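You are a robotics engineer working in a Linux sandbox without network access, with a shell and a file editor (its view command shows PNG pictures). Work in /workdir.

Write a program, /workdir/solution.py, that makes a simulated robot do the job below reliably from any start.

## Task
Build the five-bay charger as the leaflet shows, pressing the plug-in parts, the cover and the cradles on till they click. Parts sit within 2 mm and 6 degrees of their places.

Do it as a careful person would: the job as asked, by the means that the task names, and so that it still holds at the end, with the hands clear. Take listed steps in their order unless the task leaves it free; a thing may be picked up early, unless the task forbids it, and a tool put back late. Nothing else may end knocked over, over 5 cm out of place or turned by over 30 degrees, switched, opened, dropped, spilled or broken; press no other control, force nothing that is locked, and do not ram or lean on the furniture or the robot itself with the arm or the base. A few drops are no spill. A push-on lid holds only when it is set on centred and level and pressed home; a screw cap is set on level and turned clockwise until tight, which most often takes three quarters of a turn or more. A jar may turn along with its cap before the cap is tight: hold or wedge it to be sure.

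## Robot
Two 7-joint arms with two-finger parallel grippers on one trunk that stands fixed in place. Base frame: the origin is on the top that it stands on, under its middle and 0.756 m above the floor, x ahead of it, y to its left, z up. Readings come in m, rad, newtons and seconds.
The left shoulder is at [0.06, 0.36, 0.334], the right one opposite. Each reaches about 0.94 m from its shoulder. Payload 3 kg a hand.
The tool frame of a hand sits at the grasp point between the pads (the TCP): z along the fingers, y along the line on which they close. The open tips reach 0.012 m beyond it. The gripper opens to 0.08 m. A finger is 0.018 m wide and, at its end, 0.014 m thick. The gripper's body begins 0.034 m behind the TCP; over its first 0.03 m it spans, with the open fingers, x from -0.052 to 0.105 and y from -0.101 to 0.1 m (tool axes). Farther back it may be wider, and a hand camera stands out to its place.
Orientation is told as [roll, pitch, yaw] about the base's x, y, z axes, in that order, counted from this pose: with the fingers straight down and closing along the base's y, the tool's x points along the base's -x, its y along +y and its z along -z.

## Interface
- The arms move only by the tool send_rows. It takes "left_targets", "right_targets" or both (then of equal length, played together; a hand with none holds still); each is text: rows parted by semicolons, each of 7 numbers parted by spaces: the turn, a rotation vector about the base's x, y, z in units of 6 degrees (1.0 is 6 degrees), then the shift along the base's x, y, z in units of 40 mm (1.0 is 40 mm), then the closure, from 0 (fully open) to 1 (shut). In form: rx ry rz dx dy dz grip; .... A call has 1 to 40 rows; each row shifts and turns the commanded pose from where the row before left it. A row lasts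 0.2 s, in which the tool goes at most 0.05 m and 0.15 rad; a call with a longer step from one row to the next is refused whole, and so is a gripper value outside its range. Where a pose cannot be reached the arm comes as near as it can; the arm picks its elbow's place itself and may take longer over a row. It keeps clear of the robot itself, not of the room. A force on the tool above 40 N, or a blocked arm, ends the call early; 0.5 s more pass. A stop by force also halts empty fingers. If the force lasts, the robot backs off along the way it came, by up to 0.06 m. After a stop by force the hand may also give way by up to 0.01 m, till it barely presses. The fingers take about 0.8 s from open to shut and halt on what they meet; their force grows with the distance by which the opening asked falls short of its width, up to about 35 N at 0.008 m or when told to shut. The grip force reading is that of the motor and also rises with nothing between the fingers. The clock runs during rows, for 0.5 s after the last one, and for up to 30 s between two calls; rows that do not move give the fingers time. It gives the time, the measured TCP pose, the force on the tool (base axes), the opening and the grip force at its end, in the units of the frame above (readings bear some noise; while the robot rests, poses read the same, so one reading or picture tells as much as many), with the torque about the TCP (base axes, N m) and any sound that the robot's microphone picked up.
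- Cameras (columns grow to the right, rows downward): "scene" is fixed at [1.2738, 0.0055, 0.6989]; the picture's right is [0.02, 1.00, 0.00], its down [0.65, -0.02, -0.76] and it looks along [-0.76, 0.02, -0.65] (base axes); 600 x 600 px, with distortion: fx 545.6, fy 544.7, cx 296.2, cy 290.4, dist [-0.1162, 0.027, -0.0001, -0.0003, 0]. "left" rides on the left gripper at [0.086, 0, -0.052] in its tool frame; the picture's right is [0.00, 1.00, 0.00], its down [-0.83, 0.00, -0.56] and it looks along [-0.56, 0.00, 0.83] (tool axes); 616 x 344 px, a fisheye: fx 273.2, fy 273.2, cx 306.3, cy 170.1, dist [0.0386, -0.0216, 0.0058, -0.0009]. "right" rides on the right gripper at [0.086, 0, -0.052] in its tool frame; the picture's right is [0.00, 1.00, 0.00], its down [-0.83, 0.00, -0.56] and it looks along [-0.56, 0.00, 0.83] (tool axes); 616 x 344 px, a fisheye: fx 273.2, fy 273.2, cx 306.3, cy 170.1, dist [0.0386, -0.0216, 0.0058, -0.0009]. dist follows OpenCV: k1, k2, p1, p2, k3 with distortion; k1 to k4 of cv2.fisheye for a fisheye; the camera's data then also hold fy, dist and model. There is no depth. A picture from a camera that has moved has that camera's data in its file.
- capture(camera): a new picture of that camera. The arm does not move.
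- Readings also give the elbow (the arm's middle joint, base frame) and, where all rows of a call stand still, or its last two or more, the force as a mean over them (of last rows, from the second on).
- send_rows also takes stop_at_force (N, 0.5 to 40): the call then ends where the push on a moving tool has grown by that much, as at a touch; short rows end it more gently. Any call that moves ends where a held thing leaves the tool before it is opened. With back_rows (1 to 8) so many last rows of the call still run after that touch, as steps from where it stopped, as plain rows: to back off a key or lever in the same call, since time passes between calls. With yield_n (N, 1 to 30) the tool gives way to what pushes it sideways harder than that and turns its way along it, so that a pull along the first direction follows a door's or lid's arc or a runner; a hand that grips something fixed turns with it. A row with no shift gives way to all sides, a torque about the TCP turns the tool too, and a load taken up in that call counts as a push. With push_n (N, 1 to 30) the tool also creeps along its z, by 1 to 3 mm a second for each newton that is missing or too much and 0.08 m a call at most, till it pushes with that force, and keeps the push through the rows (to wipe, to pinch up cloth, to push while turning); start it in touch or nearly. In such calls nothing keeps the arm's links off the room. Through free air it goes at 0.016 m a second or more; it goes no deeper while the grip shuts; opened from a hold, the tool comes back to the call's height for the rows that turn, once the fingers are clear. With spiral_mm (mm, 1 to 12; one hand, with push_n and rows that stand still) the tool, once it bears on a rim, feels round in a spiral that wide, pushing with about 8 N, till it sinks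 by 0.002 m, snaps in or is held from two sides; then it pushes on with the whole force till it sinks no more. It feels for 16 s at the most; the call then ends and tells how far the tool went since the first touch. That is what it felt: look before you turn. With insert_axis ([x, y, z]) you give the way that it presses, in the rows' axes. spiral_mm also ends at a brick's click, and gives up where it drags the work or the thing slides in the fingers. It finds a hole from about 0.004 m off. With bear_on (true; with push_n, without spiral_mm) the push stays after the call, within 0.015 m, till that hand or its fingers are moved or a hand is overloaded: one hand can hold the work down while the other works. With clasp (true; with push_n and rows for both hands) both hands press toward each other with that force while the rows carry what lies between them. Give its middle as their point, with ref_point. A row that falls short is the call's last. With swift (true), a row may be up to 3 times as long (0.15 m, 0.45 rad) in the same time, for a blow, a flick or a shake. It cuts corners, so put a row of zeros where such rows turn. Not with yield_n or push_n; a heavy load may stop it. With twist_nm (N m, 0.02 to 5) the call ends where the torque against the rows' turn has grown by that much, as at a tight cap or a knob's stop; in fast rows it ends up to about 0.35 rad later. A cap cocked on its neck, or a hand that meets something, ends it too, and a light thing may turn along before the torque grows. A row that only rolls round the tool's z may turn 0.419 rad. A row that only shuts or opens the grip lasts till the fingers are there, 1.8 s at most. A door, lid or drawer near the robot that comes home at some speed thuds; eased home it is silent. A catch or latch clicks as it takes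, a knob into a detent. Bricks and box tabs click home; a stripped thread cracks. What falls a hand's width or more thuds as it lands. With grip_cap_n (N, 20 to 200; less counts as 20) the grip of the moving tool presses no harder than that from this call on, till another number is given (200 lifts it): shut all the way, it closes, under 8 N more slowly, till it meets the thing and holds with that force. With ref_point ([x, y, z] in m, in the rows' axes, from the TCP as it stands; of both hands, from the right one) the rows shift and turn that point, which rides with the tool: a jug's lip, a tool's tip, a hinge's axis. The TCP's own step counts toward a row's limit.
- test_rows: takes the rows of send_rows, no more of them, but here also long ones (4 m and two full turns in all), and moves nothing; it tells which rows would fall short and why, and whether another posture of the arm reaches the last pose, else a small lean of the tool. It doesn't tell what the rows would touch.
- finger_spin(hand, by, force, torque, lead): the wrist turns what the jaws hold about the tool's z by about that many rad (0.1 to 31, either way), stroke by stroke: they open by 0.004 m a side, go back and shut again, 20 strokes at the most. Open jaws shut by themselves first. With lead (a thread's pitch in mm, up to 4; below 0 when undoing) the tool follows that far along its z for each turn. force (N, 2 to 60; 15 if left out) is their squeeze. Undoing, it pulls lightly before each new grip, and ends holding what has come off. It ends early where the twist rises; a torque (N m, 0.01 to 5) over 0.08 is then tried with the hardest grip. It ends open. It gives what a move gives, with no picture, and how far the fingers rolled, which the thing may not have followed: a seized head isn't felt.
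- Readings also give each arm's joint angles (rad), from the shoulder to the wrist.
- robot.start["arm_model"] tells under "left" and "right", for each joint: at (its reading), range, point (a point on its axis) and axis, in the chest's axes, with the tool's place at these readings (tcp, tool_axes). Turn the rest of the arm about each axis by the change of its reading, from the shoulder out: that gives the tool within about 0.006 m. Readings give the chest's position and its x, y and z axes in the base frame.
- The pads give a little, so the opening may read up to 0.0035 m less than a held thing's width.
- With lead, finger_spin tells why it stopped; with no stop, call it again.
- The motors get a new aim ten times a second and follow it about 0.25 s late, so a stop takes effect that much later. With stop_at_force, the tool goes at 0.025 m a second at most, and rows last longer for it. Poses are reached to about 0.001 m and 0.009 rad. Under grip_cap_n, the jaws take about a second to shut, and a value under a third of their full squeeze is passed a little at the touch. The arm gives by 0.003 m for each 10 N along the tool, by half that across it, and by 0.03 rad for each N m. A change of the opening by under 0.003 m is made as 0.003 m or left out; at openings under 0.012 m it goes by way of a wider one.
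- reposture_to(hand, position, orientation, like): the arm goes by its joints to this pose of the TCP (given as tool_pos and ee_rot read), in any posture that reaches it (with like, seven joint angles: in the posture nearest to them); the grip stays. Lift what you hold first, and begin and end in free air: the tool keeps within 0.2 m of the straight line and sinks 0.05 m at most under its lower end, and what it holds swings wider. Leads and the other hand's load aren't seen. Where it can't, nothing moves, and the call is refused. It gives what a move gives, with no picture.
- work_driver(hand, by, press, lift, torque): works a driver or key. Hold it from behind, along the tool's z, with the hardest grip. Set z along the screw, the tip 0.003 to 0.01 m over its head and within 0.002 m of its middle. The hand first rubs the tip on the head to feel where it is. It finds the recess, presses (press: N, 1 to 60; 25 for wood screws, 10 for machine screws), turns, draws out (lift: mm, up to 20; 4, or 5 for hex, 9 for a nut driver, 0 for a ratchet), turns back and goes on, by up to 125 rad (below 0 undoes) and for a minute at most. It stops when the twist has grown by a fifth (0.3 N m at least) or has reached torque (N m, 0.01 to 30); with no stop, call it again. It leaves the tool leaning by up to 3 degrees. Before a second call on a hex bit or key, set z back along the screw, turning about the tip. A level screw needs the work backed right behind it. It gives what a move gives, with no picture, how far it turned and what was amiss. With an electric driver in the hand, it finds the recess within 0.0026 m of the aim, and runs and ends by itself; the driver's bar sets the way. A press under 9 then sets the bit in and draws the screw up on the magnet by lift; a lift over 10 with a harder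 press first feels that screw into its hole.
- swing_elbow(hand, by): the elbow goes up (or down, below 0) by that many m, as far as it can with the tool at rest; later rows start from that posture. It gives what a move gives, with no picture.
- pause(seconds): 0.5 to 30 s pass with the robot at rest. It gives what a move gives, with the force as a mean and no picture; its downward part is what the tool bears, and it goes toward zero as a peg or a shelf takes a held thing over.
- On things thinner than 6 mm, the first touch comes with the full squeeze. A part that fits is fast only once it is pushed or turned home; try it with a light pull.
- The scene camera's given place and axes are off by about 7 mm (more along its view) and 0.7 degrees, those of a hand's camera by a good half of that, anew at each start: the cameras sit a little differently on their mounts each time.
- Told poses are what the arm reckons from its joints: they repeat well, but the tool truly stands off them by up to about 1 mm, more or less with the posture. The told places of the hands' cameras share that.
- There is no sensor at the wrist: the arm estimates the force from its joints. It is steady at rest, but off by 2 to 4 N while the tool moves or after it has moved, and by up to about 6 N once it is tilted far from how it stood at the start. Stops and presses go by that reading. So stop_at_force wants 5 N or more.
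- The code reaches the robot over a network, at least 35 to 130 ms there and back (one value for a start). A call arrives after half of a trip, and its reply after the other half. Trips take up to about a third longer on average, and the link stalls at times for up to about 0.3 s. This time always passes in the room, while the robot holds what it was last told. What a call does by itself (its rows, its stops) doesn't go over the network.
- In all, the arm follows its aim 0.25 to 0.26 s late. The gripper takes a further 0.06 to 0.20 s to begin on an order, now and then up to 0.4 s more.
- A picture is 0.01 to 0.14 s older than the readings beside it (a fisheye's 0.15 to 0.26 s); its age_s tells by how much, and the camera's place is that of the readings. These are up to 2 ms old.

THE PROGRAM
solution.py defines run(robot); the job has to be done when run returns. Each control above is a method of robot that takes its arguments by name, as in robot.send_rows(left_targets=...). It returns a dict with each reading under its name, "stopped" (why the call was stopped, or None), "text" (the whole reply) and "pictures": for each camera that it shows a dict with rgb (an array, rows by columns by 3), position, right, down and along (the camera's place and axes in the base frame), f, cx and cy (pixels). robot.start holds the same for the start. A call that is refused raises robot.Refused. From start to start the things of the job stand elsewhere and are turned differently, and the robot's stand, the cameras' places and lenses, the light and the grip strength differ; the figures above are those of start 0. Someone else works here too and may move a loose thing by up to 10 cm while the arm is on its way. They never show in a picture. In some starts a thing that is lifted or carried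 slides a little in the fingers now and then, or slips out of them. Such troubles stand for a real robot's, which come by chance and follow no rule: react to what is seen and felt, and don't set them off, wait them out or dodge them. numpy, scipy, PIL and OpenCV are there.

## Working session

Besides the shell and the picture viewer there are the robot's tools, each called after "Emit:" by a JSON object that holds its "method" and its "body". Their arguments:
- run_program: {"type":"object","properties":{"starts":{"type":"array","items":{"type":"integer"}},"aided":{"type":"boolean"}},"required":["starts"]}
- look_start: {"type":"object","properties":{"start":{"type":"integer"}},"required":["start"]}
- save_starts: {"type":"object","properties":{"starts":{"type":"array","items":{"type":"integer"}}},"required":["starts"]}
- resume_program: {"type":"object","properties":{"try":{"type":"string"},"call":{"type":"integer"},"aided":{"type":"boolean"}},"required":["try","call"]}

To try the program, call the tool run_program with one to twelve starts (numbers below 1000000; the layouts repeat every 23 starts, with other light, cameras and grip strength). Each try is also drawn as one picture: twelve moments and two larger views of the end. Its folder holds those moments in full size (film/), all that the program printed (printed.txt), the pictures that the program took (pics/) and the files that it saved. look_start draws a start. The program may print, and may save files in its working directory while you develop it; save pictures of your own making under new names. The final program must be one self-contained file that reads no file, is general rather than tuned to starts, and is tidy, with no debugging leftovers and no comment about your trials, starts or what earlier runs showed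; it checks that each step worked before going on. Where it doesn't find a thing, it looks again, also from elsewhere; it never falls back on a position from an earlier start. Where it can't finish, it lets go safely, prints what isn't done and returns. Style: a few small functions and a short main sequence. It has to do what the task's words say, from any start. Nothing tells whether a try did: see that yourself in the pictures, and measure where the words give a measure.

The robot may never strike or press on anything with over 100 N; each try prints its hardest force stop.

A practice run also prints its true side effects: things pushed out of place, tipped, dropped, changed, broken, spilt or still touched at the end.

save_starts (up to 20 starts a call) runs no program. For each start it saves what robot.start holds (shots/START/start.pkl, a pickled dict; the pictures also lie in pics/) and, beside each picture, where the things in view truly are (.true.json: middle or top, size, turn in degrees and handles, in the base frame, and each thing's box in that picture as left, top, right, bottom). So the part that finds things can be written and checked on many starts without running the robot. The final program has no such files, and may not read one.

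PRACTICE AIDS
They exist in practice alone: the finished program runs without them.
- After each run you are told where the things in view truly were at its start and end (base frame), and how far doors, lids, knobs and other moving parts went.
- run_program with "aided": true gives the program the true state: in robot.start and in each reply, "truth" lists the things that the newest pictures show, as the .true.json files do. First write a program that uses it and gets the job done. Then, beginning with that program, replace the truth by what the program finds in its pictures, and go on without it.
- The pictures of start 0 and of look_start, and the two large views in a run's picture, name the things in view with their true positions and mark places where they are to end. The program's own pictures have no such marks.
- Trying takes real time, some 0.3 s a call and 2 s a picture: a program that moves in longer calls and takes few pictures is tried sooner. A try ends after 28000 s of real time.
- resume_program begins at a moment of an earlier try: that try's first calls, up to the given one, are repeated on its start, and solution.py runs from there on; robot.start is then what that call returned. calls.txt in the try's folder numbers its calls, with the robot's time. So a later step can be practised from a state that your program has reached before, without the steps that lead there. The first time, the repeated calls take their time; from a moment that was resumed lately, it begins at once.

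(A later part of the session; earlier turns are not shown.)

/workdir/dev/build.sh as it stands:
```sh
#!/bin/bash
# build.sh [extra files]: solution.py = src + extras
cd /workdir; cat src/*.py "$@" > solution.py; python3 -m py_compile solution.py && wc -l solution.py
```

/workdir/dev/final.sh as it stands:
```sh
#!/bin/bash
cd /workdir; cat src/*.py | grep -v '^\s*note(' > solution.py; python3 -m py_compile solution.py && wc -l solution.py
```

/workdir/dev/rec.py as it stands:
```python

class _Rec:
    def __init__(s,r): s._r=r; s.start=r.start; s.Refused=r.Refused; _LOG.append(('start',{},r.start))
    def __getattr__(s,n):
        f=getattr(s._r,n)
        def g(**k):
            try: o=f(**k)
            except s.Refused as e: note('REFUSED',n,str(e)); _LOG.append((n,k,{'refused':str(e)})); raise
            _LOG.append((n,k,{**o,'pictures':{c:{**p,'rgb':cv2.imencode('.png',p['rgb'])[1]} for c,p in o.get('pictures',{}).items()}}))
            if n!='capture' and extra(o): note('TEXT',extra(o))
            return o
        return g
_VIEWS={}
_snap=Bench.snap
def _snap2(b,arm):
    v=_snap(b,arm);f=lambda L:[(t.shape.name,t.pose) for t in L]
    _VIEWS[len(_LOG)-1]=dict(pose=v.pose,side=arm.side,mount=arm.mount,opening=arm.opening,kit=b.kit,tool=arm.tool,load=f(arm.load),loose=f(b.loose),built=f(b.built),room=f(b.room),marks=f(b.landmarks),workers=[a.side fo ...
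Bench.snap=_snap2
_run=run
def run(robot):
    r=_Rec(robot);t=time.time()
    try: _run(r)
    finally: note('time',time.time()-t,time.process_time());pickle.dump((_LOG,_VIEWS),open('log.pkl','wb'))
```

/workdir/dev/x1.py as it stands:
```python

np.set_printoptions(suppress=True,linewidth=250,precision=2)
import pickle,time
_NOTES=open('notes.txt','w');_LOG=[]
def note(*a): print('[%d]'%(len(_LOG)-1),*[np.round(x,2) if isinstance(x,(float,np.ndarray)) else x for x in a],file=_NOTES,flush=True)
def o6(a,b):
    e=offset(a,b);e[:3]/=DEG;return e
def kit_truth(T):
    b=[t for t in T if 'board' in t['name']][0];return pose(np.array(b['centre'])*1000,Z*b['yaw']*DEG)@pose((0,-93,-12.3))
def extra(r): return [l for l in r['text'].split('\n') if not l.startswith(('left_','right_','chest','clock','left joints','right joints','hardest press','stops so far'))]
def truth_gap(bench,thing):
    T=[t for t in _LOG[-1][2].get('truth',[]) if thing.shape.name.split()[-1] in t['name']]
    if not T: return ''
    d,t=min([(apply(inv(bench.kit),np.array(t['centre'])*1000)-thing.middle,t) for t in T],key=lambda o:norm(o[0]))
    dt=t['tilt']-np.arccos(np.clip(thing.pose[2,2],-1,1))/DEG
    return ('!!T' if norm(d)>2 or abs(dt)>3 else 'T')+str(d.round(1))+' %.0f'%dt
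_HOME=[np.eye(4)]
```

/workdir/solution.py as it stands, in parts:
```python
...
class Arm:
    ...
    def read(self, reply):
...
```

```bash
cd /workdir && cat > dev/unused.py <<'E'
import ast,collections,re
s=open('solution.py').read();t=ast.parse(s)
words=collections.Counter(re.findall(r'[A-Za-z_]\w*',s))
for n in ast.walk(t):
    if isinstance(n,(ast.FunctionDef,ast.ClassDef)) and words[n.name]<2: print('unused def',n.name)
    if isinstance(n,ast.FunctionDef):
        st={m.id for m in ast.walk(n) if isinstance(m,ast.Name) and isinstance(m.ctx,ast.Store)}|{a.arg for a in n.args.args}
        ld={m.id for m in ast.walk(n) if isinstance(m,ast.Name) and isinstance(m.ctx,ast.Load)}
        u=st-ld-{'_','self'}
        if u: print('unused local',n.name,u)
st={m.attr for m in ast.walk(t) if isinstance(m,ast.Attribute) and isinstance(m.ctx,ast.Store)}
ld={m.attr for m in ast.walk(t) if isinstance(m,ast.Attribute) and isinstance(m.ctx,ast.Load)}
print('attrs',st-ld)
for n in t.body:
    if isinstance(n,ast.Assign):
        for m in ast.walk(n.targets[0]):
            if isinstance(m,ast.Name) and words[m.id]<2: print('unused global',m.id)
E
python3 dev/unused.py; grep -n "\.reply" dev/x1.py dev/rec.py src/*.py | head
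```

```text
unused def run
attrs {'reply'}
src/40_arm.py:81:        self.reply, self.tool = reply, pose(np.array(reply[self.side + "_tool_pos"]) * 1000, turn)
```

```bash
cd /workdir && sed -i 's/        self.reply, self.tool = reply, pose(np.array(reply\[self.side + "_tool_pos"\]) \* 1000, turn)/        self.tool = pose(np.array(reply[self.side + "_tool_pos"]) * 1000, turn)/' src/40_arm.py && grep -n "_tool_pos" src/40_arm.py && grep -n "reply" dev/x1.py dev/rec.py | head; bash dev/final.sh; python3 dev/unused.py; cp solution.py dev/solution_final1.py; md5sum solution.py; for s in 4600 4603 4608 4609 4610 4611 4612 4617; do echo -n "$s:$((s%23)) "; done
```

```text
81:        self.tool = pose(np.array(reply[self.side + "_tool_pos"]) * 1000, turn)
1560 solution.py
unused def run
attrs set()
f856803fe341e1a236119810c662d19d  solution.py
4600:0 4603:3 4608:8 4609:9 4610:10 4611:11 4612:12 4617:17 
```

Emit:
{"method": "run_program", "body": {"starts": [4600,4603,4608,4609,4610,4611,4612,4617]}}

```text
start 4600: the program ran to its end; ended at 1245 s after 812 calls; force stops 0; side effects: none; picture: runs/043_start4600/film.png
truly, at the start (base frame, m): power inlet middle [0.228, -0.022, 0.014], turned 155.0 degrees; ballast bar middle [0.312, 0.048, 0.011], turned -1.0 degrees; ballast bar middle [0.676, 0.345, 0.011], turned -75.0 degrees; charger circuit board middle [0.537, 0.138, 0.019], turned 37.0 degrees; contact block middle [0.832, 0.179, 0.012], turned -141.0 degrees; contact block middle [0.869, 0.152, 0.003], turned -91.0 degrees; contact block middle [0.712, 0.047, 0.003], turned 149.0 degrees; contact block middle [0.708, 0.167, 0.012], turned 66.0 degrees; contact block middle [0.817, 0.095, 0.003], turned 101.0 degrees; controller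 module middle [0.749, 0.071, 0.004], turned 38.0 degrees; charger cover middle [0.487, 0.206, 0.02], turned 37.0 degrees; charger cradle middle [0.473, -0.043, 0.021], turned 26.0 degrees; charger cradle middle [0.407, -0.103, 0.021], turned 37.0 degrees; charger cradle middle [0.391, -0.194, 0.016], turned -53.0 degrees; charger cradle middle [0.314, -0.089, 0.021], turned 24.0 degrees; charger cradle middle [0.381, -0.01, 0.021], turned 66.0 degrees
truly, at the end (base frame, m): power inlet middle [0.69, 0.136, 0.019], turned 37.0 degrees; contact block middle [0.59, 0.068, 0.035], turned 37.0 degrees; contact block middle [0.553, 0.041, 0.035], turned 37.0 degrees; contact block middle [0.516, 0.013, 0.035], turned -143.0 degrees; charger cover middle [0.593, 0.063, 0.032], turned 37.0 degrees; charger cradle middle [0.667, 0.118, 0.052], turned 37.0 degrees; charger cradle middle [0.593, 0.063, 0.052], turned 37.0 degrees; charger cradle middle [0.556, 0.036, 0.052], turned 37.0 degrees; charger cradle middle [0.63, 0.091, 0.052], turned 37.0 degrees; charger cradle middle [0.519, 0.008, 0.052], turned 36.0 degrees
The charger is built.

start 4603: the program ran to its end; ended at 1186 s after 823 calls; force stops 0; side effects: none; picture: runs/043_start4603/film.png
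truly, at the start (base frame, m): power inlet middle [0.401, 0.053, 0.009], turned 158.0 degrees; ballast bar middle [0.388, 0.143, 0.007], turned -177.0 degrees; ballast bar middle [0.564, 0.477, 0.007], turned -27.0 degrees; charger circuit board middle [0.521, 0.285, 0.014], turned 60.0 degrees; contact block middle [0.627, 0.485, 0.008], turned 111.0 degrees; contact block middle [0.753, 0.323, 0.0], turned -128.0 degrees; contact block middle [0.638, 0.549, 0.008], turned -66.0 degrees; contact block middle [0.758, 0.377, 0.008], turned 91.0 degrees; contact block middle [0.817, 0.397, -0.001], turned -1.0 degrees; controller module middle [0.675, 0.51, 0.009], turned 26.0 degrees; charger cover middle [0.448, 0.327, 0.016], turned 60.0 degrees; charger cradle middle [0.559, 0.047, 0.017], turned 161.0 degrees; charger cradle middle [0.349, 0.022, 0.017], turned -134.0 degrees; charger cradle middle [0.498, -0.068, 0.017], turned -3.0 degrees; charger cradle middle [0.467, 0.129, 0.017], turned -125.0 degrees; charger cradle middle [0.624, 0.101, 0.013], turned 115.0 degrees
truly, at the end (base frame, m): power inlet middle [0.664, 0.343, 0.014], turned 60.0 degrees; contact block middle [0.598, 0.241, 0.031], turned 60.0 degrees; contact block middle [0.551, 0.162, 0.031], turned 60.0 degrees; contact block middle [0.575, 0.202, 0.031], turned 60.0 degrees; charger cover middle [0.602, 0.238, 0.028], turned 60.0 degrees; charger cradle middle [0.556, 0.159, 0.048], turned 60.0 degrees; charger cradle middle [0.579, 0.198, 0.048], turned 60.0 degrees; charger cradle middle [0.602, 0.238, 0.048], turned 59.0 degrees; charger cradle middle [0.626, 0.278, 0.048], turned 60.0 degrees; charger cradle middle [0.649, 0.318, 0.048], turned 60.0 degrees
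Setback: the cradle slipped out of the fingers.
Setback: the cradle slipped out of the fingers.
The charger is built.

start 4608: the program ran to its end; ended at 1327 s after 886 calls; force stops 0; side effects: none; picture: runs/043_start4608/film.png
truly, at the start (base frame, m): power inlet middle [0.311, 0.092, 0.016], turned 7.0 degrees; ballast bar middle [0.427, 0.123, 0.014], turned 130.0 degrees; ballast bar middle [0.631, 0.397, 0.014], turned 109.0 degrees; charger circuit board middle [0.559, 0.232, 0.021], turned 55.0 degrees; contact block middle [0.799, 0.388, 0.015], turned -119.0 degrees; contact block middle [0.682, 0.362, 0.015], turned 71.0 degrees; contact block middle [0.645, 0.487, 0.015], turned 151.0 degrees; contact block middle [0.824, 0.32, 0.015], turned -8.0 degrees; contact block middle [0.735, 0.343, 0.015], turned 98.0 degrees; controller module middle [0.77, 0.208, 0.011], turned -49.0 degrees; charger cover middle [0.49, 0.28, 0.023], turned 55.0 degrees; charger cradle middle [0.655, 0.084, 0.023], turned -147.0 degrees; charger cradle middle [0.325, -0.007, 0.023], turned 120.0 degrees; charger cradle middle [0.508, -0.076, 0.023], turned 153.0 degrees; charger cradle middle [0.486, 0.063, 0.023], turned 55.0 degrees; charger cradle middle [0.408, -0.015, 0.023], turned 163.0 degrees
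truly, at the end (base frame, m): power inlet middle [0.705, 0.276, 0.021], turned 55.0 degrees; contact block middle [0.631, 0.181, 0.037], turned 55.0 degrees; contact block middle [0.578, 0.106, 0.037], turned -125.0 degrees; contact block middle [0.604, 0.143, 0.037], turned 56.0 degrees; contact block middle [0.684, 0.256, 0.037], turned -125.0 degrees; contact block middle [0.657, 0.219, 0.037], turned -125.0 degrees; charger cover middle [0.635, 0.177, 0.035], turned 55.0 degrees; charger cradle middle [0.582, 0.102, 0.055], turned 55.0 degrees; charger cradle middle [0.609, 0.14, 0.055], turned 55.0 degrees; charger cradle middle [0.688, 0.253, 0.055], turned 55.0 degrees; charger cradle middle [0.635, 0.177, 0.055], turned 55.0 degrees; charger cradle middle [0.662, 0.215, 0.055], turned 55.0 degrees
The charger is built.

start 4609: the program ran to its end; ended at 1322 s after 868 calls; force stops 0; side effects: none; picture: runs/043_start4609/film.png
truly, at the start (base frame, m): power inlet middle [0.45, 0.118, 0.015], turned 46.0 degrees; ballast bar middle [0.391, 0.119, 0.013], turned 31.0 degrees; ballast bar middle [0.744, 0.393, 0.013], turned -105.0 degrees; charger circuit board middle [0.572, 0.206, 0.02], turned 36.0 degrees; contact block middle [0.776, 0.286, 0.014], turned -59.0 degrees; contact block middle [0.862, 0.199, 0.005], turned -78.0 degrees; contact block middle [0.883, 0.352, 0.014], turned 14.0 degrees; contact block middle [0.803, 0.136, 0.005], turned -151.0 degrees; contact block middle [0.886, 0.214, 0.006], turned 175.0 degrees; controller module middle [0.731, 0.126, 0.015], turned -11.0 degrees; charger cover middle [0.522, 0.273, 0.021], turned 36.0 degrees; charger cradle middle [0.56, -0.027, 0.018], turned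 32.0 degrees; charger cradle middle [0.331, 0.049, 0.022], turned -162.0 degrees; charger cradle middle [0.402, -0.147, 0.018], turned 56.0 degrees; charger cradle middle [0.271, 0.1, 0.022], turned 29.0 degrees; charger cradle middle [0.355, -0.026, 0.022], turned -151.0 degrees
truly, at the end (base frame, m): power inlet middle [0.725, 0.202, 0.02], turned 36.0 degrees; contact block middle [0.662, 0.162, 0.036], turned 36.0 degrees; contact block middle [0.624, 0.135, 0.036], turned 36.0 degrees; contact block middle [0.55, 0.081, 0.036], turned 36.0 degrees; contact block middle [0.699, 0.19, 0.036], turned 36.0 degrees; contact block middle [0.587, 0.108, 0.036], turned 36.0 degrees; charger cover middle [0.628, 0.13, 0.033], turned 36.0 degrees; charger cradle middle [0.665, 0.158, 0.053], turned 36.0 degrees; charger cradle middle [0.702, 0.185, 0.053], turned 37.0 degrees; charger cradle middle [0.591, 0.103, 0.053], turned 36.0 degrees; charger cradle middle [0.554, 0.076, 0.053], turned 36.0 degrees; charger cradle middle [0.628, 0.13, 0.053], turned 36.0 degrees
The charger is built.

start 4610: the program ran to its end; ended at 1191 s after 793 calls; force stops 0; side effects: none; picture: runs/043_start4610/film.png
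truly, at the start (base frame, m): power inlet middle [0.568, 0.046, 0.0], turned 144.0 degrees; ballast bar middle [0.298, 0.187, 0.006], turned 55.0 degrees; ballast bar middle [0.632, 0.394, 0.006], turned -48.0 degrees; charger circuit board middle [0.53, 0.248, 0.014], turned 40.0 degrees; contact block middle [0.821, 0.317, 0.007], turned -39.0 degrees; contact block middle [0.807, 0.289, 0.007], turned -29.0 degrees; contact block middle [0.807, 0.408, 0.007], turned -142.0 degrees; contact block middle [0.764, 0.187, -0.002], turned 35.0 degrees; contact block middle [0.765, 0.329, 0.007], turned 114.0 degrees; controller module middle [0.678, 0.497, 0.008], turned 163.0 degrees; charger cover middle [0.477, 0.312, 0.015], turned 40.0 degrees; charger cradle middle [0.466, 0.043, 0.016], turned 40.0 degrees; charger cradle middle [0.433, -0.035, 0.016], turned -157.0 degrees; charger cradle middle [0.257, 0.072, 0.016], turned -14.0 degrees; charger cradle middle [0.422, 0.128, 0.016], turned -84.0 degrees; charger cradle middle [0.364, 0.06, 0.016], turned 40.0 degrees
truly, at the end (base frame, m): power inlet middle [0.683, 0.253, 0.014], turned 40.0 degrees; contact block middle [0.586, 0.18, 0.03], turned 40.0 degrees; contact block middle [0.55, 0.151, 0.03], turned 40.0 degrees; contact block middle [0.515, 0.121, 0.03], turned -140.0 degrees; charger cover middle [0.59, 0.176, 0.027], turned 40.0 degrees; charger cradle middle [0.519, 0.117, 0.047], turned 40.0 degrees; charger cradle middle [0.625, 0.205, 0.047], turned 40.0 degrees; charger cradle middle [0.554, 0.147, 0.047], turned 40.0 degrees; charger cradle middle [0.66, 0.235, 0.047], turned 40.0 degrees; charger cradle middle [0.59, 0.176, 0.047], turned 39.0 degrees
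The charger is built.

start 4611: the program ran to its end; ended at 1189 s after 780 calls; force stops 0; side effects: none; picture: runs/043_start4611/film.png
truly, at the start (base frame, m): power inlet middle [0.343, 0.067, 0.011], turned -132.0 degrees; ballast bar middle [0.336, 0.13, 0.008], turned 69.0 degrees; ballast bar middle [0.67, 0.441, 0.008], turned -46.0 degrees; charger circuit board middle [0.557, 0.225, 0.016], turned 49.0 degrees; contact block middle [0.795, 0.221, 0.0], turned 105.0 degrees; contact block middle [0.724, 0.296, 0.009], turned -161.0 degrees; contact block middle [0.83, 0.422, 0.009], turned -168.0 degrees; contact block middle [0.811, 0.29, 0.009], turned -13.0 degrees; contact block middle [0.664, 0.317, 0.009], turned 69.0 degrees; controller module middle [0.682, 0.511, 0.01], turned -174.0 degrees; charger cover middle [0.493, 0.281, 0.017], turned 49.0 degrees; charger cradle middle [0.547, -0.014, 0.018], turned -130.0 degrees; charger cradle middle [0.469, 0.075, 0.018], turned -100.0 degrees; charger cradle middle [0.372, -0.054, 0.018], turned -139.0 degrees; charger cradle middle [0.332, 0.01, 0.018], turned -161.0 degrees; charger cradle middle [0.422, 0.013, 0.018], turned 49.0 degrees
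truly, at the end (base frame, m): power inlet middle [0.707, 0.254, 0.016], turned 49.0 degrees; contact block middle [0.592, 0.133, 0.032], turned 49.0 degrees; contact block middle [0.622, 0.167, 0.032], turned 49.0 degrees; contact block middle [0.562, 0.098, 0.032], turned -130.0 degrees; charger cover middle [0.627, 0.164, 0.029], turned 49.0 degrees; charger cradle middle [0.688, 0.233, 0.049], turned 49.0 degrees; charger cradle middle [0.567, 0.094, 0.049], turned 49.0 degrees; charger cradle middle [0.597, 0.129, 0.049], turned 49.0 degrees; charger cradle middle [0.657, 0.198, 0.049], turned 49.0 degrees; charger cradle middle [0.627, 0.164, 0.049], turned 49.0 degrees
The charger is built.

start 4612: the program ran to its end; ended at 1194 s after 805 calls; force stops 0; side effects: none; picture: runs/043_start4612/film.png
truly, at the start (base frame, m): power inlet middle [0.415, -0.13, 0.01], turned -39.0 degrees; ballast bar middle [0.358, 0.082, 0.008], turned 141.0 degrees; ballast bar middle [0.671, 0.402, 0.008], turned 104.0 degrees; charger circuit board middle [0.569, 0.186, 0.015], turned 45.0 degrees; contact block middle [0.737, 0.22, 0.009], turned 132.0 degrees; contact block middle [0.807, 0.252, 0.009], turned 179.0 degrees; contact block middle [0.68, 0.262, 0.009], turned -79.0 degrees; contact block middle [0.832, 0.174, 0.0], turned -85.0 degrees; contact block middle [0.735, 0.337, 0.009], turned -95.0 degrees; controller module middle [0.905, 0.304, 0.01], turned 135.0 degrees; charger cover middle [0.51, 0.246, 0.017], turned 45.0 degrees; charger cradle middle [0.576, -0.061, 0.013], turned -56.0 degrees; charger cradle middle [0.445, 0.014, 0.018], turned -134.0 degrees; charger cradle middle [0.31, 0.039, 0.018], turned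 -39.0 degrees; charger cradle middle [0.367, -0.059, 0.018], turned -114.0 degrees; charger cradle middle [0.46, -0.166, 0.016], turned -107.0 degrees
truly, at the end (base frame, m): power inlet middle [0.72, 0.205, 0.015], turned 44.0 degrees; contact block middle [0.63, 0.124, 0.032], turned 45.0 degrees; contact block middle [0.564, 0.059, 0.032], turned -134.0 degrees; contact block middle [0.597, 0.092, 0.032], turned 45.0 degrees; charger cover middle [0.634, 0.12, 0.029], turned 45.0 degrees; charger cradle middle [0.699, 0.184, 0.049], turned 45.0 degrees; charger cradle middle [0.666, 0.152, 0.049], turned 45.0 degrees; charger cradle middle [0.634, 0.12, 0.049], turned 44.0 degrees; charger cradle middle [0.568, 0.055, 0.049], turned 45.0 degrees; charger cradle middle [0.601, 0.087, 0.049], turned 45.0 degrees
The charger is built.

start 4617: the program ran to its end; ended at 2137 s after 1169 calls; force stops 0; side effects: none; picture: runs/043_start4617/film.png
truly, at the start (base frame, m): power inlet middle [0.467, -0.267, 0.013], turned 29.0 degrees; ballast bar middle [0.464, -0.024, 0.011], turned -146.0 degrees; ballast bar middle [0.845, 0.108, 0.011], turned -86.0 degrees; charger circuit board middle [0.649, -0.049, 0.018], turned 14.0 degrees; contact block middle [0.826, -0.164, 0.012], turned -139.0 degrees; contact block middle [0.889, 0.02, 0.012], turned 55.0 degrees; contact block middle [1.021, 0.029, 0.003], turned -13.0 degrees; contact block middle [0.838, -0.027, 0.012], turned -166.0 degrees; contact block middle [0.807, -0.058, 0.012], turned -30.0 degrees; controller module middle [0.964, 0.084, 0.013], turned 130.0 degrees; charger cover middle [0.629, 0.033, 0.019], turned 14.0 degrees; charger cradle middle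 [0.503, -0.205, 0.02], turned 14.0 degrees; charger cradle middle [0.434, -0.194, 0.02], turned -111.0 degrees; charger cradle middle [0.371, -0.238, 0.02], turned 14.0 degrees; charger cradle middle [0.764, -0.202, 0.018], turned 142.0 degrees; charger cradle middle [0.328, -0.088, 0.02], turned -114.0 degrees
truly, at the end (base frame, m): power inlet middle [0.79, -0.115, 0.018], turned 13.0 degrees; charger circuit board middle [0.673, -0.142, 0.023], turned 13.0 degrees; contact block middle [0.761, -0.115, 0.034], turned -168.0 degrees; contact block middle [0.671, -0.136, 0.034], turned 13.0 degrees; contact block middle [1.005, 0.004, 0.003], turned 14.0 degrees; contact block middle [0.582, -0.157, 0.034], turned -167.0 degrees; contact block middle [0.716, -0.125, 0.034], turned -167.0 degrees; controller module middle [0.653, -0.158, 0.029], turned 13.0 degrees; charger cover middle [0.632, 0.029, 0.019], turned 13.0 degrees; charger cradle middle [0.504, -0.206, 0.02], turned 13.0 degrees; charger cradle middle [0.436, -0.194, 0.02], turned -111.0 degrees; charger cradle middle [0.372, -0.237, 0.02], turned 13.0 degrees; charger cradle middle [0.747, -0.216, 0.017], turned 167.0 degrees; charger cradle middle [0.33, -0.088, 0.02], turned -115.0 degrees
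Setback: the contact block slipped out of the fingers.
Setback: the contact block lies out of reach.
Setback: the contact block lies out of reach.
Setback: the contact block lies out of reach.
Setback: the contact block lies out of reach.
Setback: the contact block lies out of reach.
Setback: the contact block lies out of reach.
Setback: the contact block lies out of reach.
Setback: the contact block lies out of reach.
Setback: the contact block lies out of reach.
Stopped, as a contact block could not be built in. Not built in: 1 contact block, 1 cover, 5 cradle.
```

View /workdir/runs/043_start4617/film.png

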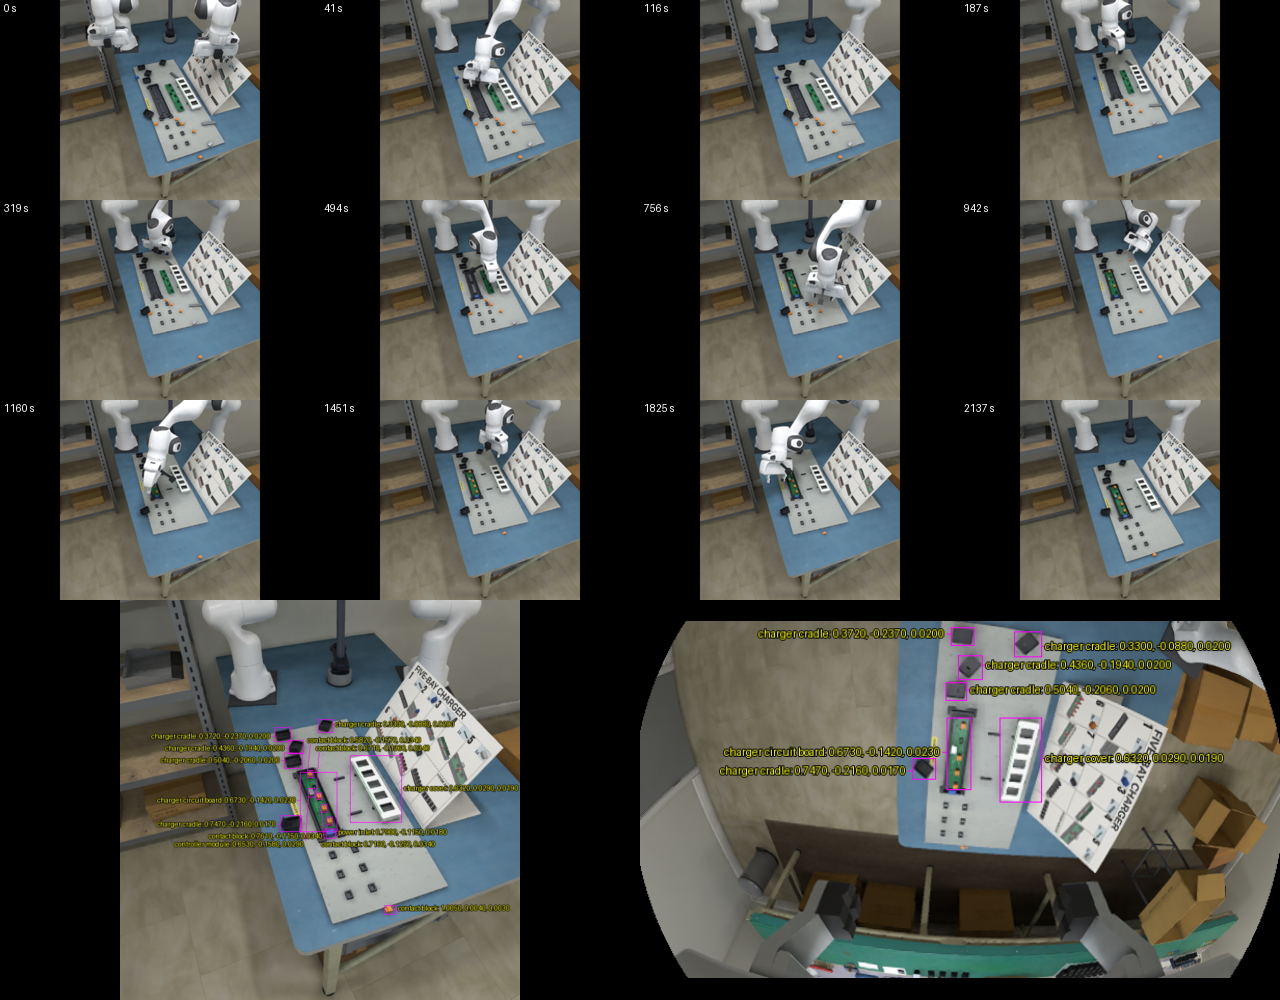

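```bash
cd /workdir; md5sum solution.py; ls runs/043_start4617; ls runs/043_start4617/film; ls runs/043_start4617/pics | wc -l; cat runs/043_start4617/printed.txt; head -5 runs/043_start4617/calls.txt | cut -c1-200
```

```text
f856803fe341e1a236119810c662d19d  solution.py
calls.txt
film
film.png
pics
printed.txt
solution.py
00_0s.png
01_41s.png
02_116s.png
03_187s.png
04_319s.png
05_494s.png
06_756s.png
07_942s.png
08_1160s.png
09_1451s.png
10_1825s.png
11_2137s.png
662
Setback: the contact block slipped out of the fingers.
Setback: the contact block lies out of reach.
Setback: the contact block lies out of reach.
Setback: the contact block lies out of reach.
Setback: the contact block lies out of reach.
Setback: the contact block lies out of reach.
Setback: the contact block lies out of reach.
Setback: the contact block lies out of reach.
Setback: the contact block lies out of reach.
Setback: the contact block lies out of reach.
Stopped, as a contact block could not be built in. Not built in: 1 contact block, 1 cover, 5 cradle.
1 1.4 s send_rows
2 3.1 s reposture_to
3 4.5 s send_rows
4 6.3 s reposture_to
5 6.3 s capture
```

```bash
cd /workdir && cat dev/where.py; cat dev/dv.py | head -60; cat dev/res.py; ls dev; ls runs/043_start4617/pics | tail -8; awk '{print $1,$2,$4}' runs/043_start4617/calls.txt | grep -v capture | grep -v reposture | tail -70 | tr '\n' ';'
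```

```text
import json,numpy as np,glob,os
rows=[]
for d in glob.glob('/workdir/shots/*'):
    s=int(os.path.basename(d));T={}
    for c in ['scene','left','right']:
        for t in json.load(open(f'{d}/pics/000_{c}.true.json'))['things']: T[(t['name'],tuple(t['centre']))]=t
    T=list(T.values());b=[t for t in T if 'board' in t['name']][0]
    far=max(T,key=lambda t:min(np.hypot(t['centre'][0]-.06,t['centre'][1]-y) for y in(.36,-.36)))
    rows.append((s%23,s,b['centre'],b['yaw'],len(T),far['name'].split()[-1],round(min(np.hypot(far['centre'][0]-.06,far['centre'][1]-y) for y in(.36,-.36)),3)))
for r in sorted(rows): print(*r)
import glob,pickle,sys,time
sys.path.insert(0,'/workdir')
for f in sorted(glob.glob('/workdir/src/*.py')): exec(compile(open(f).read(),f,'exec'))
from mont import mont
np.set_printoptions(suppress=True,linewidth=170,precision=2)
def draw(v,things,s=3,gam=.55,others=(),crop=None):
    im=cv2.resize((255*(v.picture['rgb']/255)**gam).astype(np.uint8)[...,::-1],None,fx=s,fy=s,interpolation=cv2.INTER_CUBIC)
    for th in things:
        k=v.edges(th,list(things)+list(others))
        for u in (v.project(apply(th.pose,th.shape.points[k]))+.5)*s-.5: cv2.circle(im,tuple(np.round(u*4).astype(int)),3,(0,0,255),-1,cv2.LINE_AA,2)
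    if crop is not None:
        c=(v.project(crop[0])*s).astype(int);r=crop[1]
        im=cv2.copyMakeBorder(im,r,r,r,r,0);c=np.clip(c,0,np.array(im.shape[1::-1])-2*r);im=im[c[1]:c[1]+2*r,c[0]:c[0]+2*r]
    return im
def o6(a,b):
    e=offset(a,b);e[:3]/=DEG;return e
def tool_of(r,h): return pose(np.array(r[h+'_tool_pos'])*1000,Rotation.from_euler('xyz',r[h+'_ee_rot']).as_matrix()@np.diag([-1.,1,-1]))
def kit_truth(T):
    b=[t for t in T if 'board' in t['name']][0];return pose(np.array(b['centre'])*1000,Z*b['yaw']*DEG)@pose((0,-93,-12.3))
SETS={int(f.split('start')[1].split('/')[0]):f for f in glob.glob('/workdir/runs/00[89]_*/data.pkl')}
NAMES={'inlet':INLET,'bar':BAR,'board':BOARD,'block':BLOCK,'module':MODULE,'cover':COVER,'cradle':CRADLE}
def face_offsets(groups,reach=2.5):
    """groups: list of lists of (view,thing,others) sharing one rigid pose; least squares for face plane shifts"""
    sh=groups[0][0][1].shape;keys={};idx=np.zeros((len(sh.points),2),int)
    for i,(p,f) in enumerate(zip(sh.points,sh.faces)):
        for k in (0,1):
            a=abs(f[k]).argmax();idx[i,k]=keys.setdefault(('xyz'[a],round(float(p[a]),2)),len(keys))
    n=len(keys);H=np.eye(n)*3;g=np.zeros(n)
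    for G in groups:
        A=[];b=[];w=[]
        for v,th,ot in G:
            c=v.edges(th,ot)
            if not len(c): continue
            P,pull,miss,st=v.match(th,c,reach);r=np.zeros((len(c),n+6));r[:,n:]=np.c_[np.cross(P-G[0][1].pose[:3,3],pull),pull]
            for k in (0,1): r[np.arange(len(c)),idx[c,k]]+=((abs(unit(sh.faces[c,k]))@th.pose[:3,:3].T)*pull).sum(1)
            A.append(r);b.append(miss);w.append(st**2/(1+(miss/1.2)**2)**2)
        if not A: continue
        A=np.concatenate(A);b=np.concatenate(b);w=np.concatenate(w);h=A.T@(A*w[:,None]);e=A.T@(w*b);hi=inv(h[n:,n:]+spread(.5,2))
        H+=h[:n,:n]-h[:n,n:]@hi@h[n:,:n];g+=e[:n]-h[:n,n:]@hi@e[n:]
    x=np.linalg.solve(H,g)
    print(sh.name,' '.join('%s%g>%.2f'%(*k,k[1]+x[i]) for k,i in sorted(keys.items()) if H[i,i]>40))
def note(*a): print(' ',*[np.round(x,2) if isinstance(x,(float,np.ndarray)) else x for x in a])
class Fake:
    Refused=KeyError
    def __init__(s,n): s.start=pickle.load(open(f'/workdir/shots/{n}/start.pkl','rb'))
def truth_of(n):
    import json
    return list({(t['name'],tuple(t['centre'])):t for c in ('scene','left','right') for t in json.load(open(f'/workdir/shots/{n}/pics/000_{c}.true.json'))['things']}.values())
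def gripper(tool,o): return placed(tool,fingers(o,FINGER)+WRIST[:1])
# res.py run call script : solution.py = src + state of that moment + script (defines test(bench))
exec(open('/workdir/dev/lg.py').read())
import base64,os
G=Log(sys.argv[1]);i=int(sys.argv[2]);j=min(k for k in G.V if k>i);d=dict(G.V[j]);d['mounts']={v['side']:v['mount'] for k,v in G.V.items() if k<=j or k>100}
open('/tmp/state.py','w').write('''
import base64
_S=pickle.loads(base64.b64decode(%r))
_SH={x.name:x for x in (*LANDMARKS,INLET,BAR,BOARD,MODULE,BLOCK,COVER,CRADLE,LEAFLET,TABLE,OUT_OF_BOUNDS,STAND)};_SH["pole between the arms"]=STAND
def tru(bench,*names):
    T=_LOG[-1][2].get('truth',[]);return [(t['name'].split()[-1],apply(inv(_S['kit']),np.array(t['centre'])*1000).round(1),t['tilt']) for t in T if t['name'].split()[-1] in names]
def run(robot):
    b=Bench(robot);b.kit=_S['kit'];b.loose,b.built,b.room,b.landmarks=[[Thing(_SH[n],f) for n,f in _S[x]] for x in('loose','built','room','marks')]
    b.workers=[b.arms[x=='right'] for x in _S['workers']]
    for a in b.workers: a.mount=_S['mounts'][a.side]
    test(b)
'''%base64.b64encode(pickle.dumps(d)))
os.system('bash /workdir/dev/build.sh dev/x1.py /tmp/state.py %s dev/rec.py'%sys.argv[3])
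a1.pkl
a1.py
a2.py
a3.py
ba.py
ba19.pkl
bay.py
bias.py
bo.py
build.sh
cal.pkl
cal.py
core0.py
cu.py
dv.py
e1.py
e2.py
e3.py
ed.py
ex_base.py
far.py
far1.py
far2.py
far3.py
final.sh
fk.py
found13.pkl
found14.pkl
found17.pkl
found2.pkl
found3.pkl
found4.pkl
found5.pkl
found6.pkl
found8.pkl
found9.pkl
gs.py
half.py
insp.py
lg.py
m19.npy
m2.py
m_board.py
n.sh
ortho.py
p2.sh
par.sh
plan1.py
plan2.py
pu.py
q1.py
q2.py
q3.py
q4.py
q5.py
q6.py
q7.py
q8.py
q9.py
rec.py
rec1.py
rec2.py
rec3.py
rec4.py
rec5.py
res.py
seat.py
sfm.py
shapes0.py
sl.py
slide.py
slide2.py
solution_033.py
solution_final1.py
sp.py
st.py
sv.py
sv2.py
tr.py
unused.py
where.py
x1.py
x2.py
x3.py
987_right.json
987_right.png
989_right.json
989_right.png
997_left.json
997_left.png
999_left.json
999_left.png
537 856.8 send_rows;553 884.9 send_rows;561 898.0 send_rows;562 898.9 send_rows;563 900.7 send_rows;569 908.1 send_rows;571 910.6 send_rows;572 911.6 send_rows;573 913.1 send_rows;583 933.5 send_rows;590 945.5 send_rows;591 946.4 send_rows;592 948.0 send_rows;600 958.2 send_rows;602 959.1 send_rows;604 960.2 send_rows;606 962.9 send_rows;607 973.1 send_rows;609 976.9 send_rows;611 978.8 send_rows;612 980.4 send_rows;632 1013.3 send_rows;640 1027.8 send_rows;641 1028.8 send_rows;642 1030.5 send_rows;646 1036.1 send_rows;648 1038.6 send_rows;649 1039.8 send_rows;650 1041.4 send_rows;660 1063.5 send_rows;666 1074.8 send_rows;667 1075.8 send_rows;668 1077.6 send_rows;674 1084.6 send_rows;676 1085.5 send_rows;677 1087.9 send_rows;678 1089.0 send_rows;679 1090.6 send_rows;691 1114.1 send_rows;699 1126.7 send_rows;700 1127.7 send_rows;701 1129.5 send_rows;706 1134.7 send_rows;708 1138.0 send_rows;709 1141.0 send_rows;711 1142.7 send_rows;712 1144.3 send_rows;738 1207.9 send_rows;746 1222.0 send_rows;747 1223.5 send_rows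;748 1225.3 send_rows;755 1238.0 send_rows;756 1244.9 send_rows;757 1246.7 send_rows;765 1258.5 send_rows;767 1260.8 send_rows;768 1262.0 send_rows;769 1263.5 send_rows;776 1274.1 send_rows;1083 1998.0 send_rows;1089 2008.5 send_rows;1090 2009.9 send_rows;1091 2011.1 send_rows;1092 2019.7 send_rows;1093 2020.8 send_rows;1094 2022.0 send_rows;1095 2023.6 send_rows;1096 2026.3 send_rows;1098 2031.0 send_rows;1103 2038.3 send_rows;
```

Emit:
{"method": "save_starts", "body": {"starts": [4617,4640,4663,4686,4709,4732,4755,4778,4801,4824,4847,4870,4893,4916,4939,4962,4985,5008,5031,5054]}}

```text
shots/4617: start.pkl, pics/000_scene.true.json, pics/000_right.true.json, pics/000_left.true.json
shots/4640: start.pkl, pics/000_scene.true.json, pics/000_right.true.json, pics/000_left.true.json
shots/4663: start.pkl, pics/000_scene.true.json, pics/000_right.true.json, pics/000_left.true.json
shots/4686: start.pkl, pics/000_scene.true.json, pics/000_right.true.json, pics/000_left.true.json
shots/4709: start.pkl, pics/000_scene.true.json, pics/000_right.true.json, pics/000_left.true.json
shots/4732: start.pkl, pics/000_scene.true.json, pics/000_right.true.json, pics/000_left.true.json
shots/4755: start.pkl, pics/000_scene.true.json, pics/000_right.true.json, pics/000_left.true.json
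shots/4778: start.pkl, pics/000_scene.true.json, pics/000_right.true.json, pics/000_left.true.json
shots/4801: start.pkl, pics/000_scene.true.json, pics/000_right.true.json, pics/000_left.true.json
shots/4824: start.pkl, pics/000_scene.true.json, pics/000_right.true.json, pics/000_left.true.json
shots/4847: start.pkl, pics/000_scene.true.json, pics/000_right.true.json, pics/000_left.true.json
shots/4870: start.pkl, pics/000_scene.true.json, pics/000_right.true.json, pics/000_left.true.json
shots/4893: start.pkl, pics/000_scene.true.json, pics/000_right.true.json, pics/000_left.true.json
shots/4916: start.pkl, pics/000_scene.true.json, pics/000_right.true.json, pics/000_left.true.json
shots/4939: start.pkl, pics/000_scene.true.json, pics/000_right.true.json, pics/000_left.true.json
shots/4962: start.pkl, pics/000_scene.true.json, pics/000_right.true.json, pics/000_left.true.json
shots/4985: start.pkl, pics/000_scene.true.json, pics/000_right.true.json, pics/000_left.true.json
shots/5008: start.pkl, pics/000_scene.true.json, pics/000_right.true.json, pics/000_left.true.json
shots/5031: start.pkl, pics/000_scene.true.json, pics/000_right.true.json, pics/000_left.true.json
shots/5054: start.pkl, pics/000_scene.true.json, pics/000_right.true.json, pics/000_left.true.json
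```

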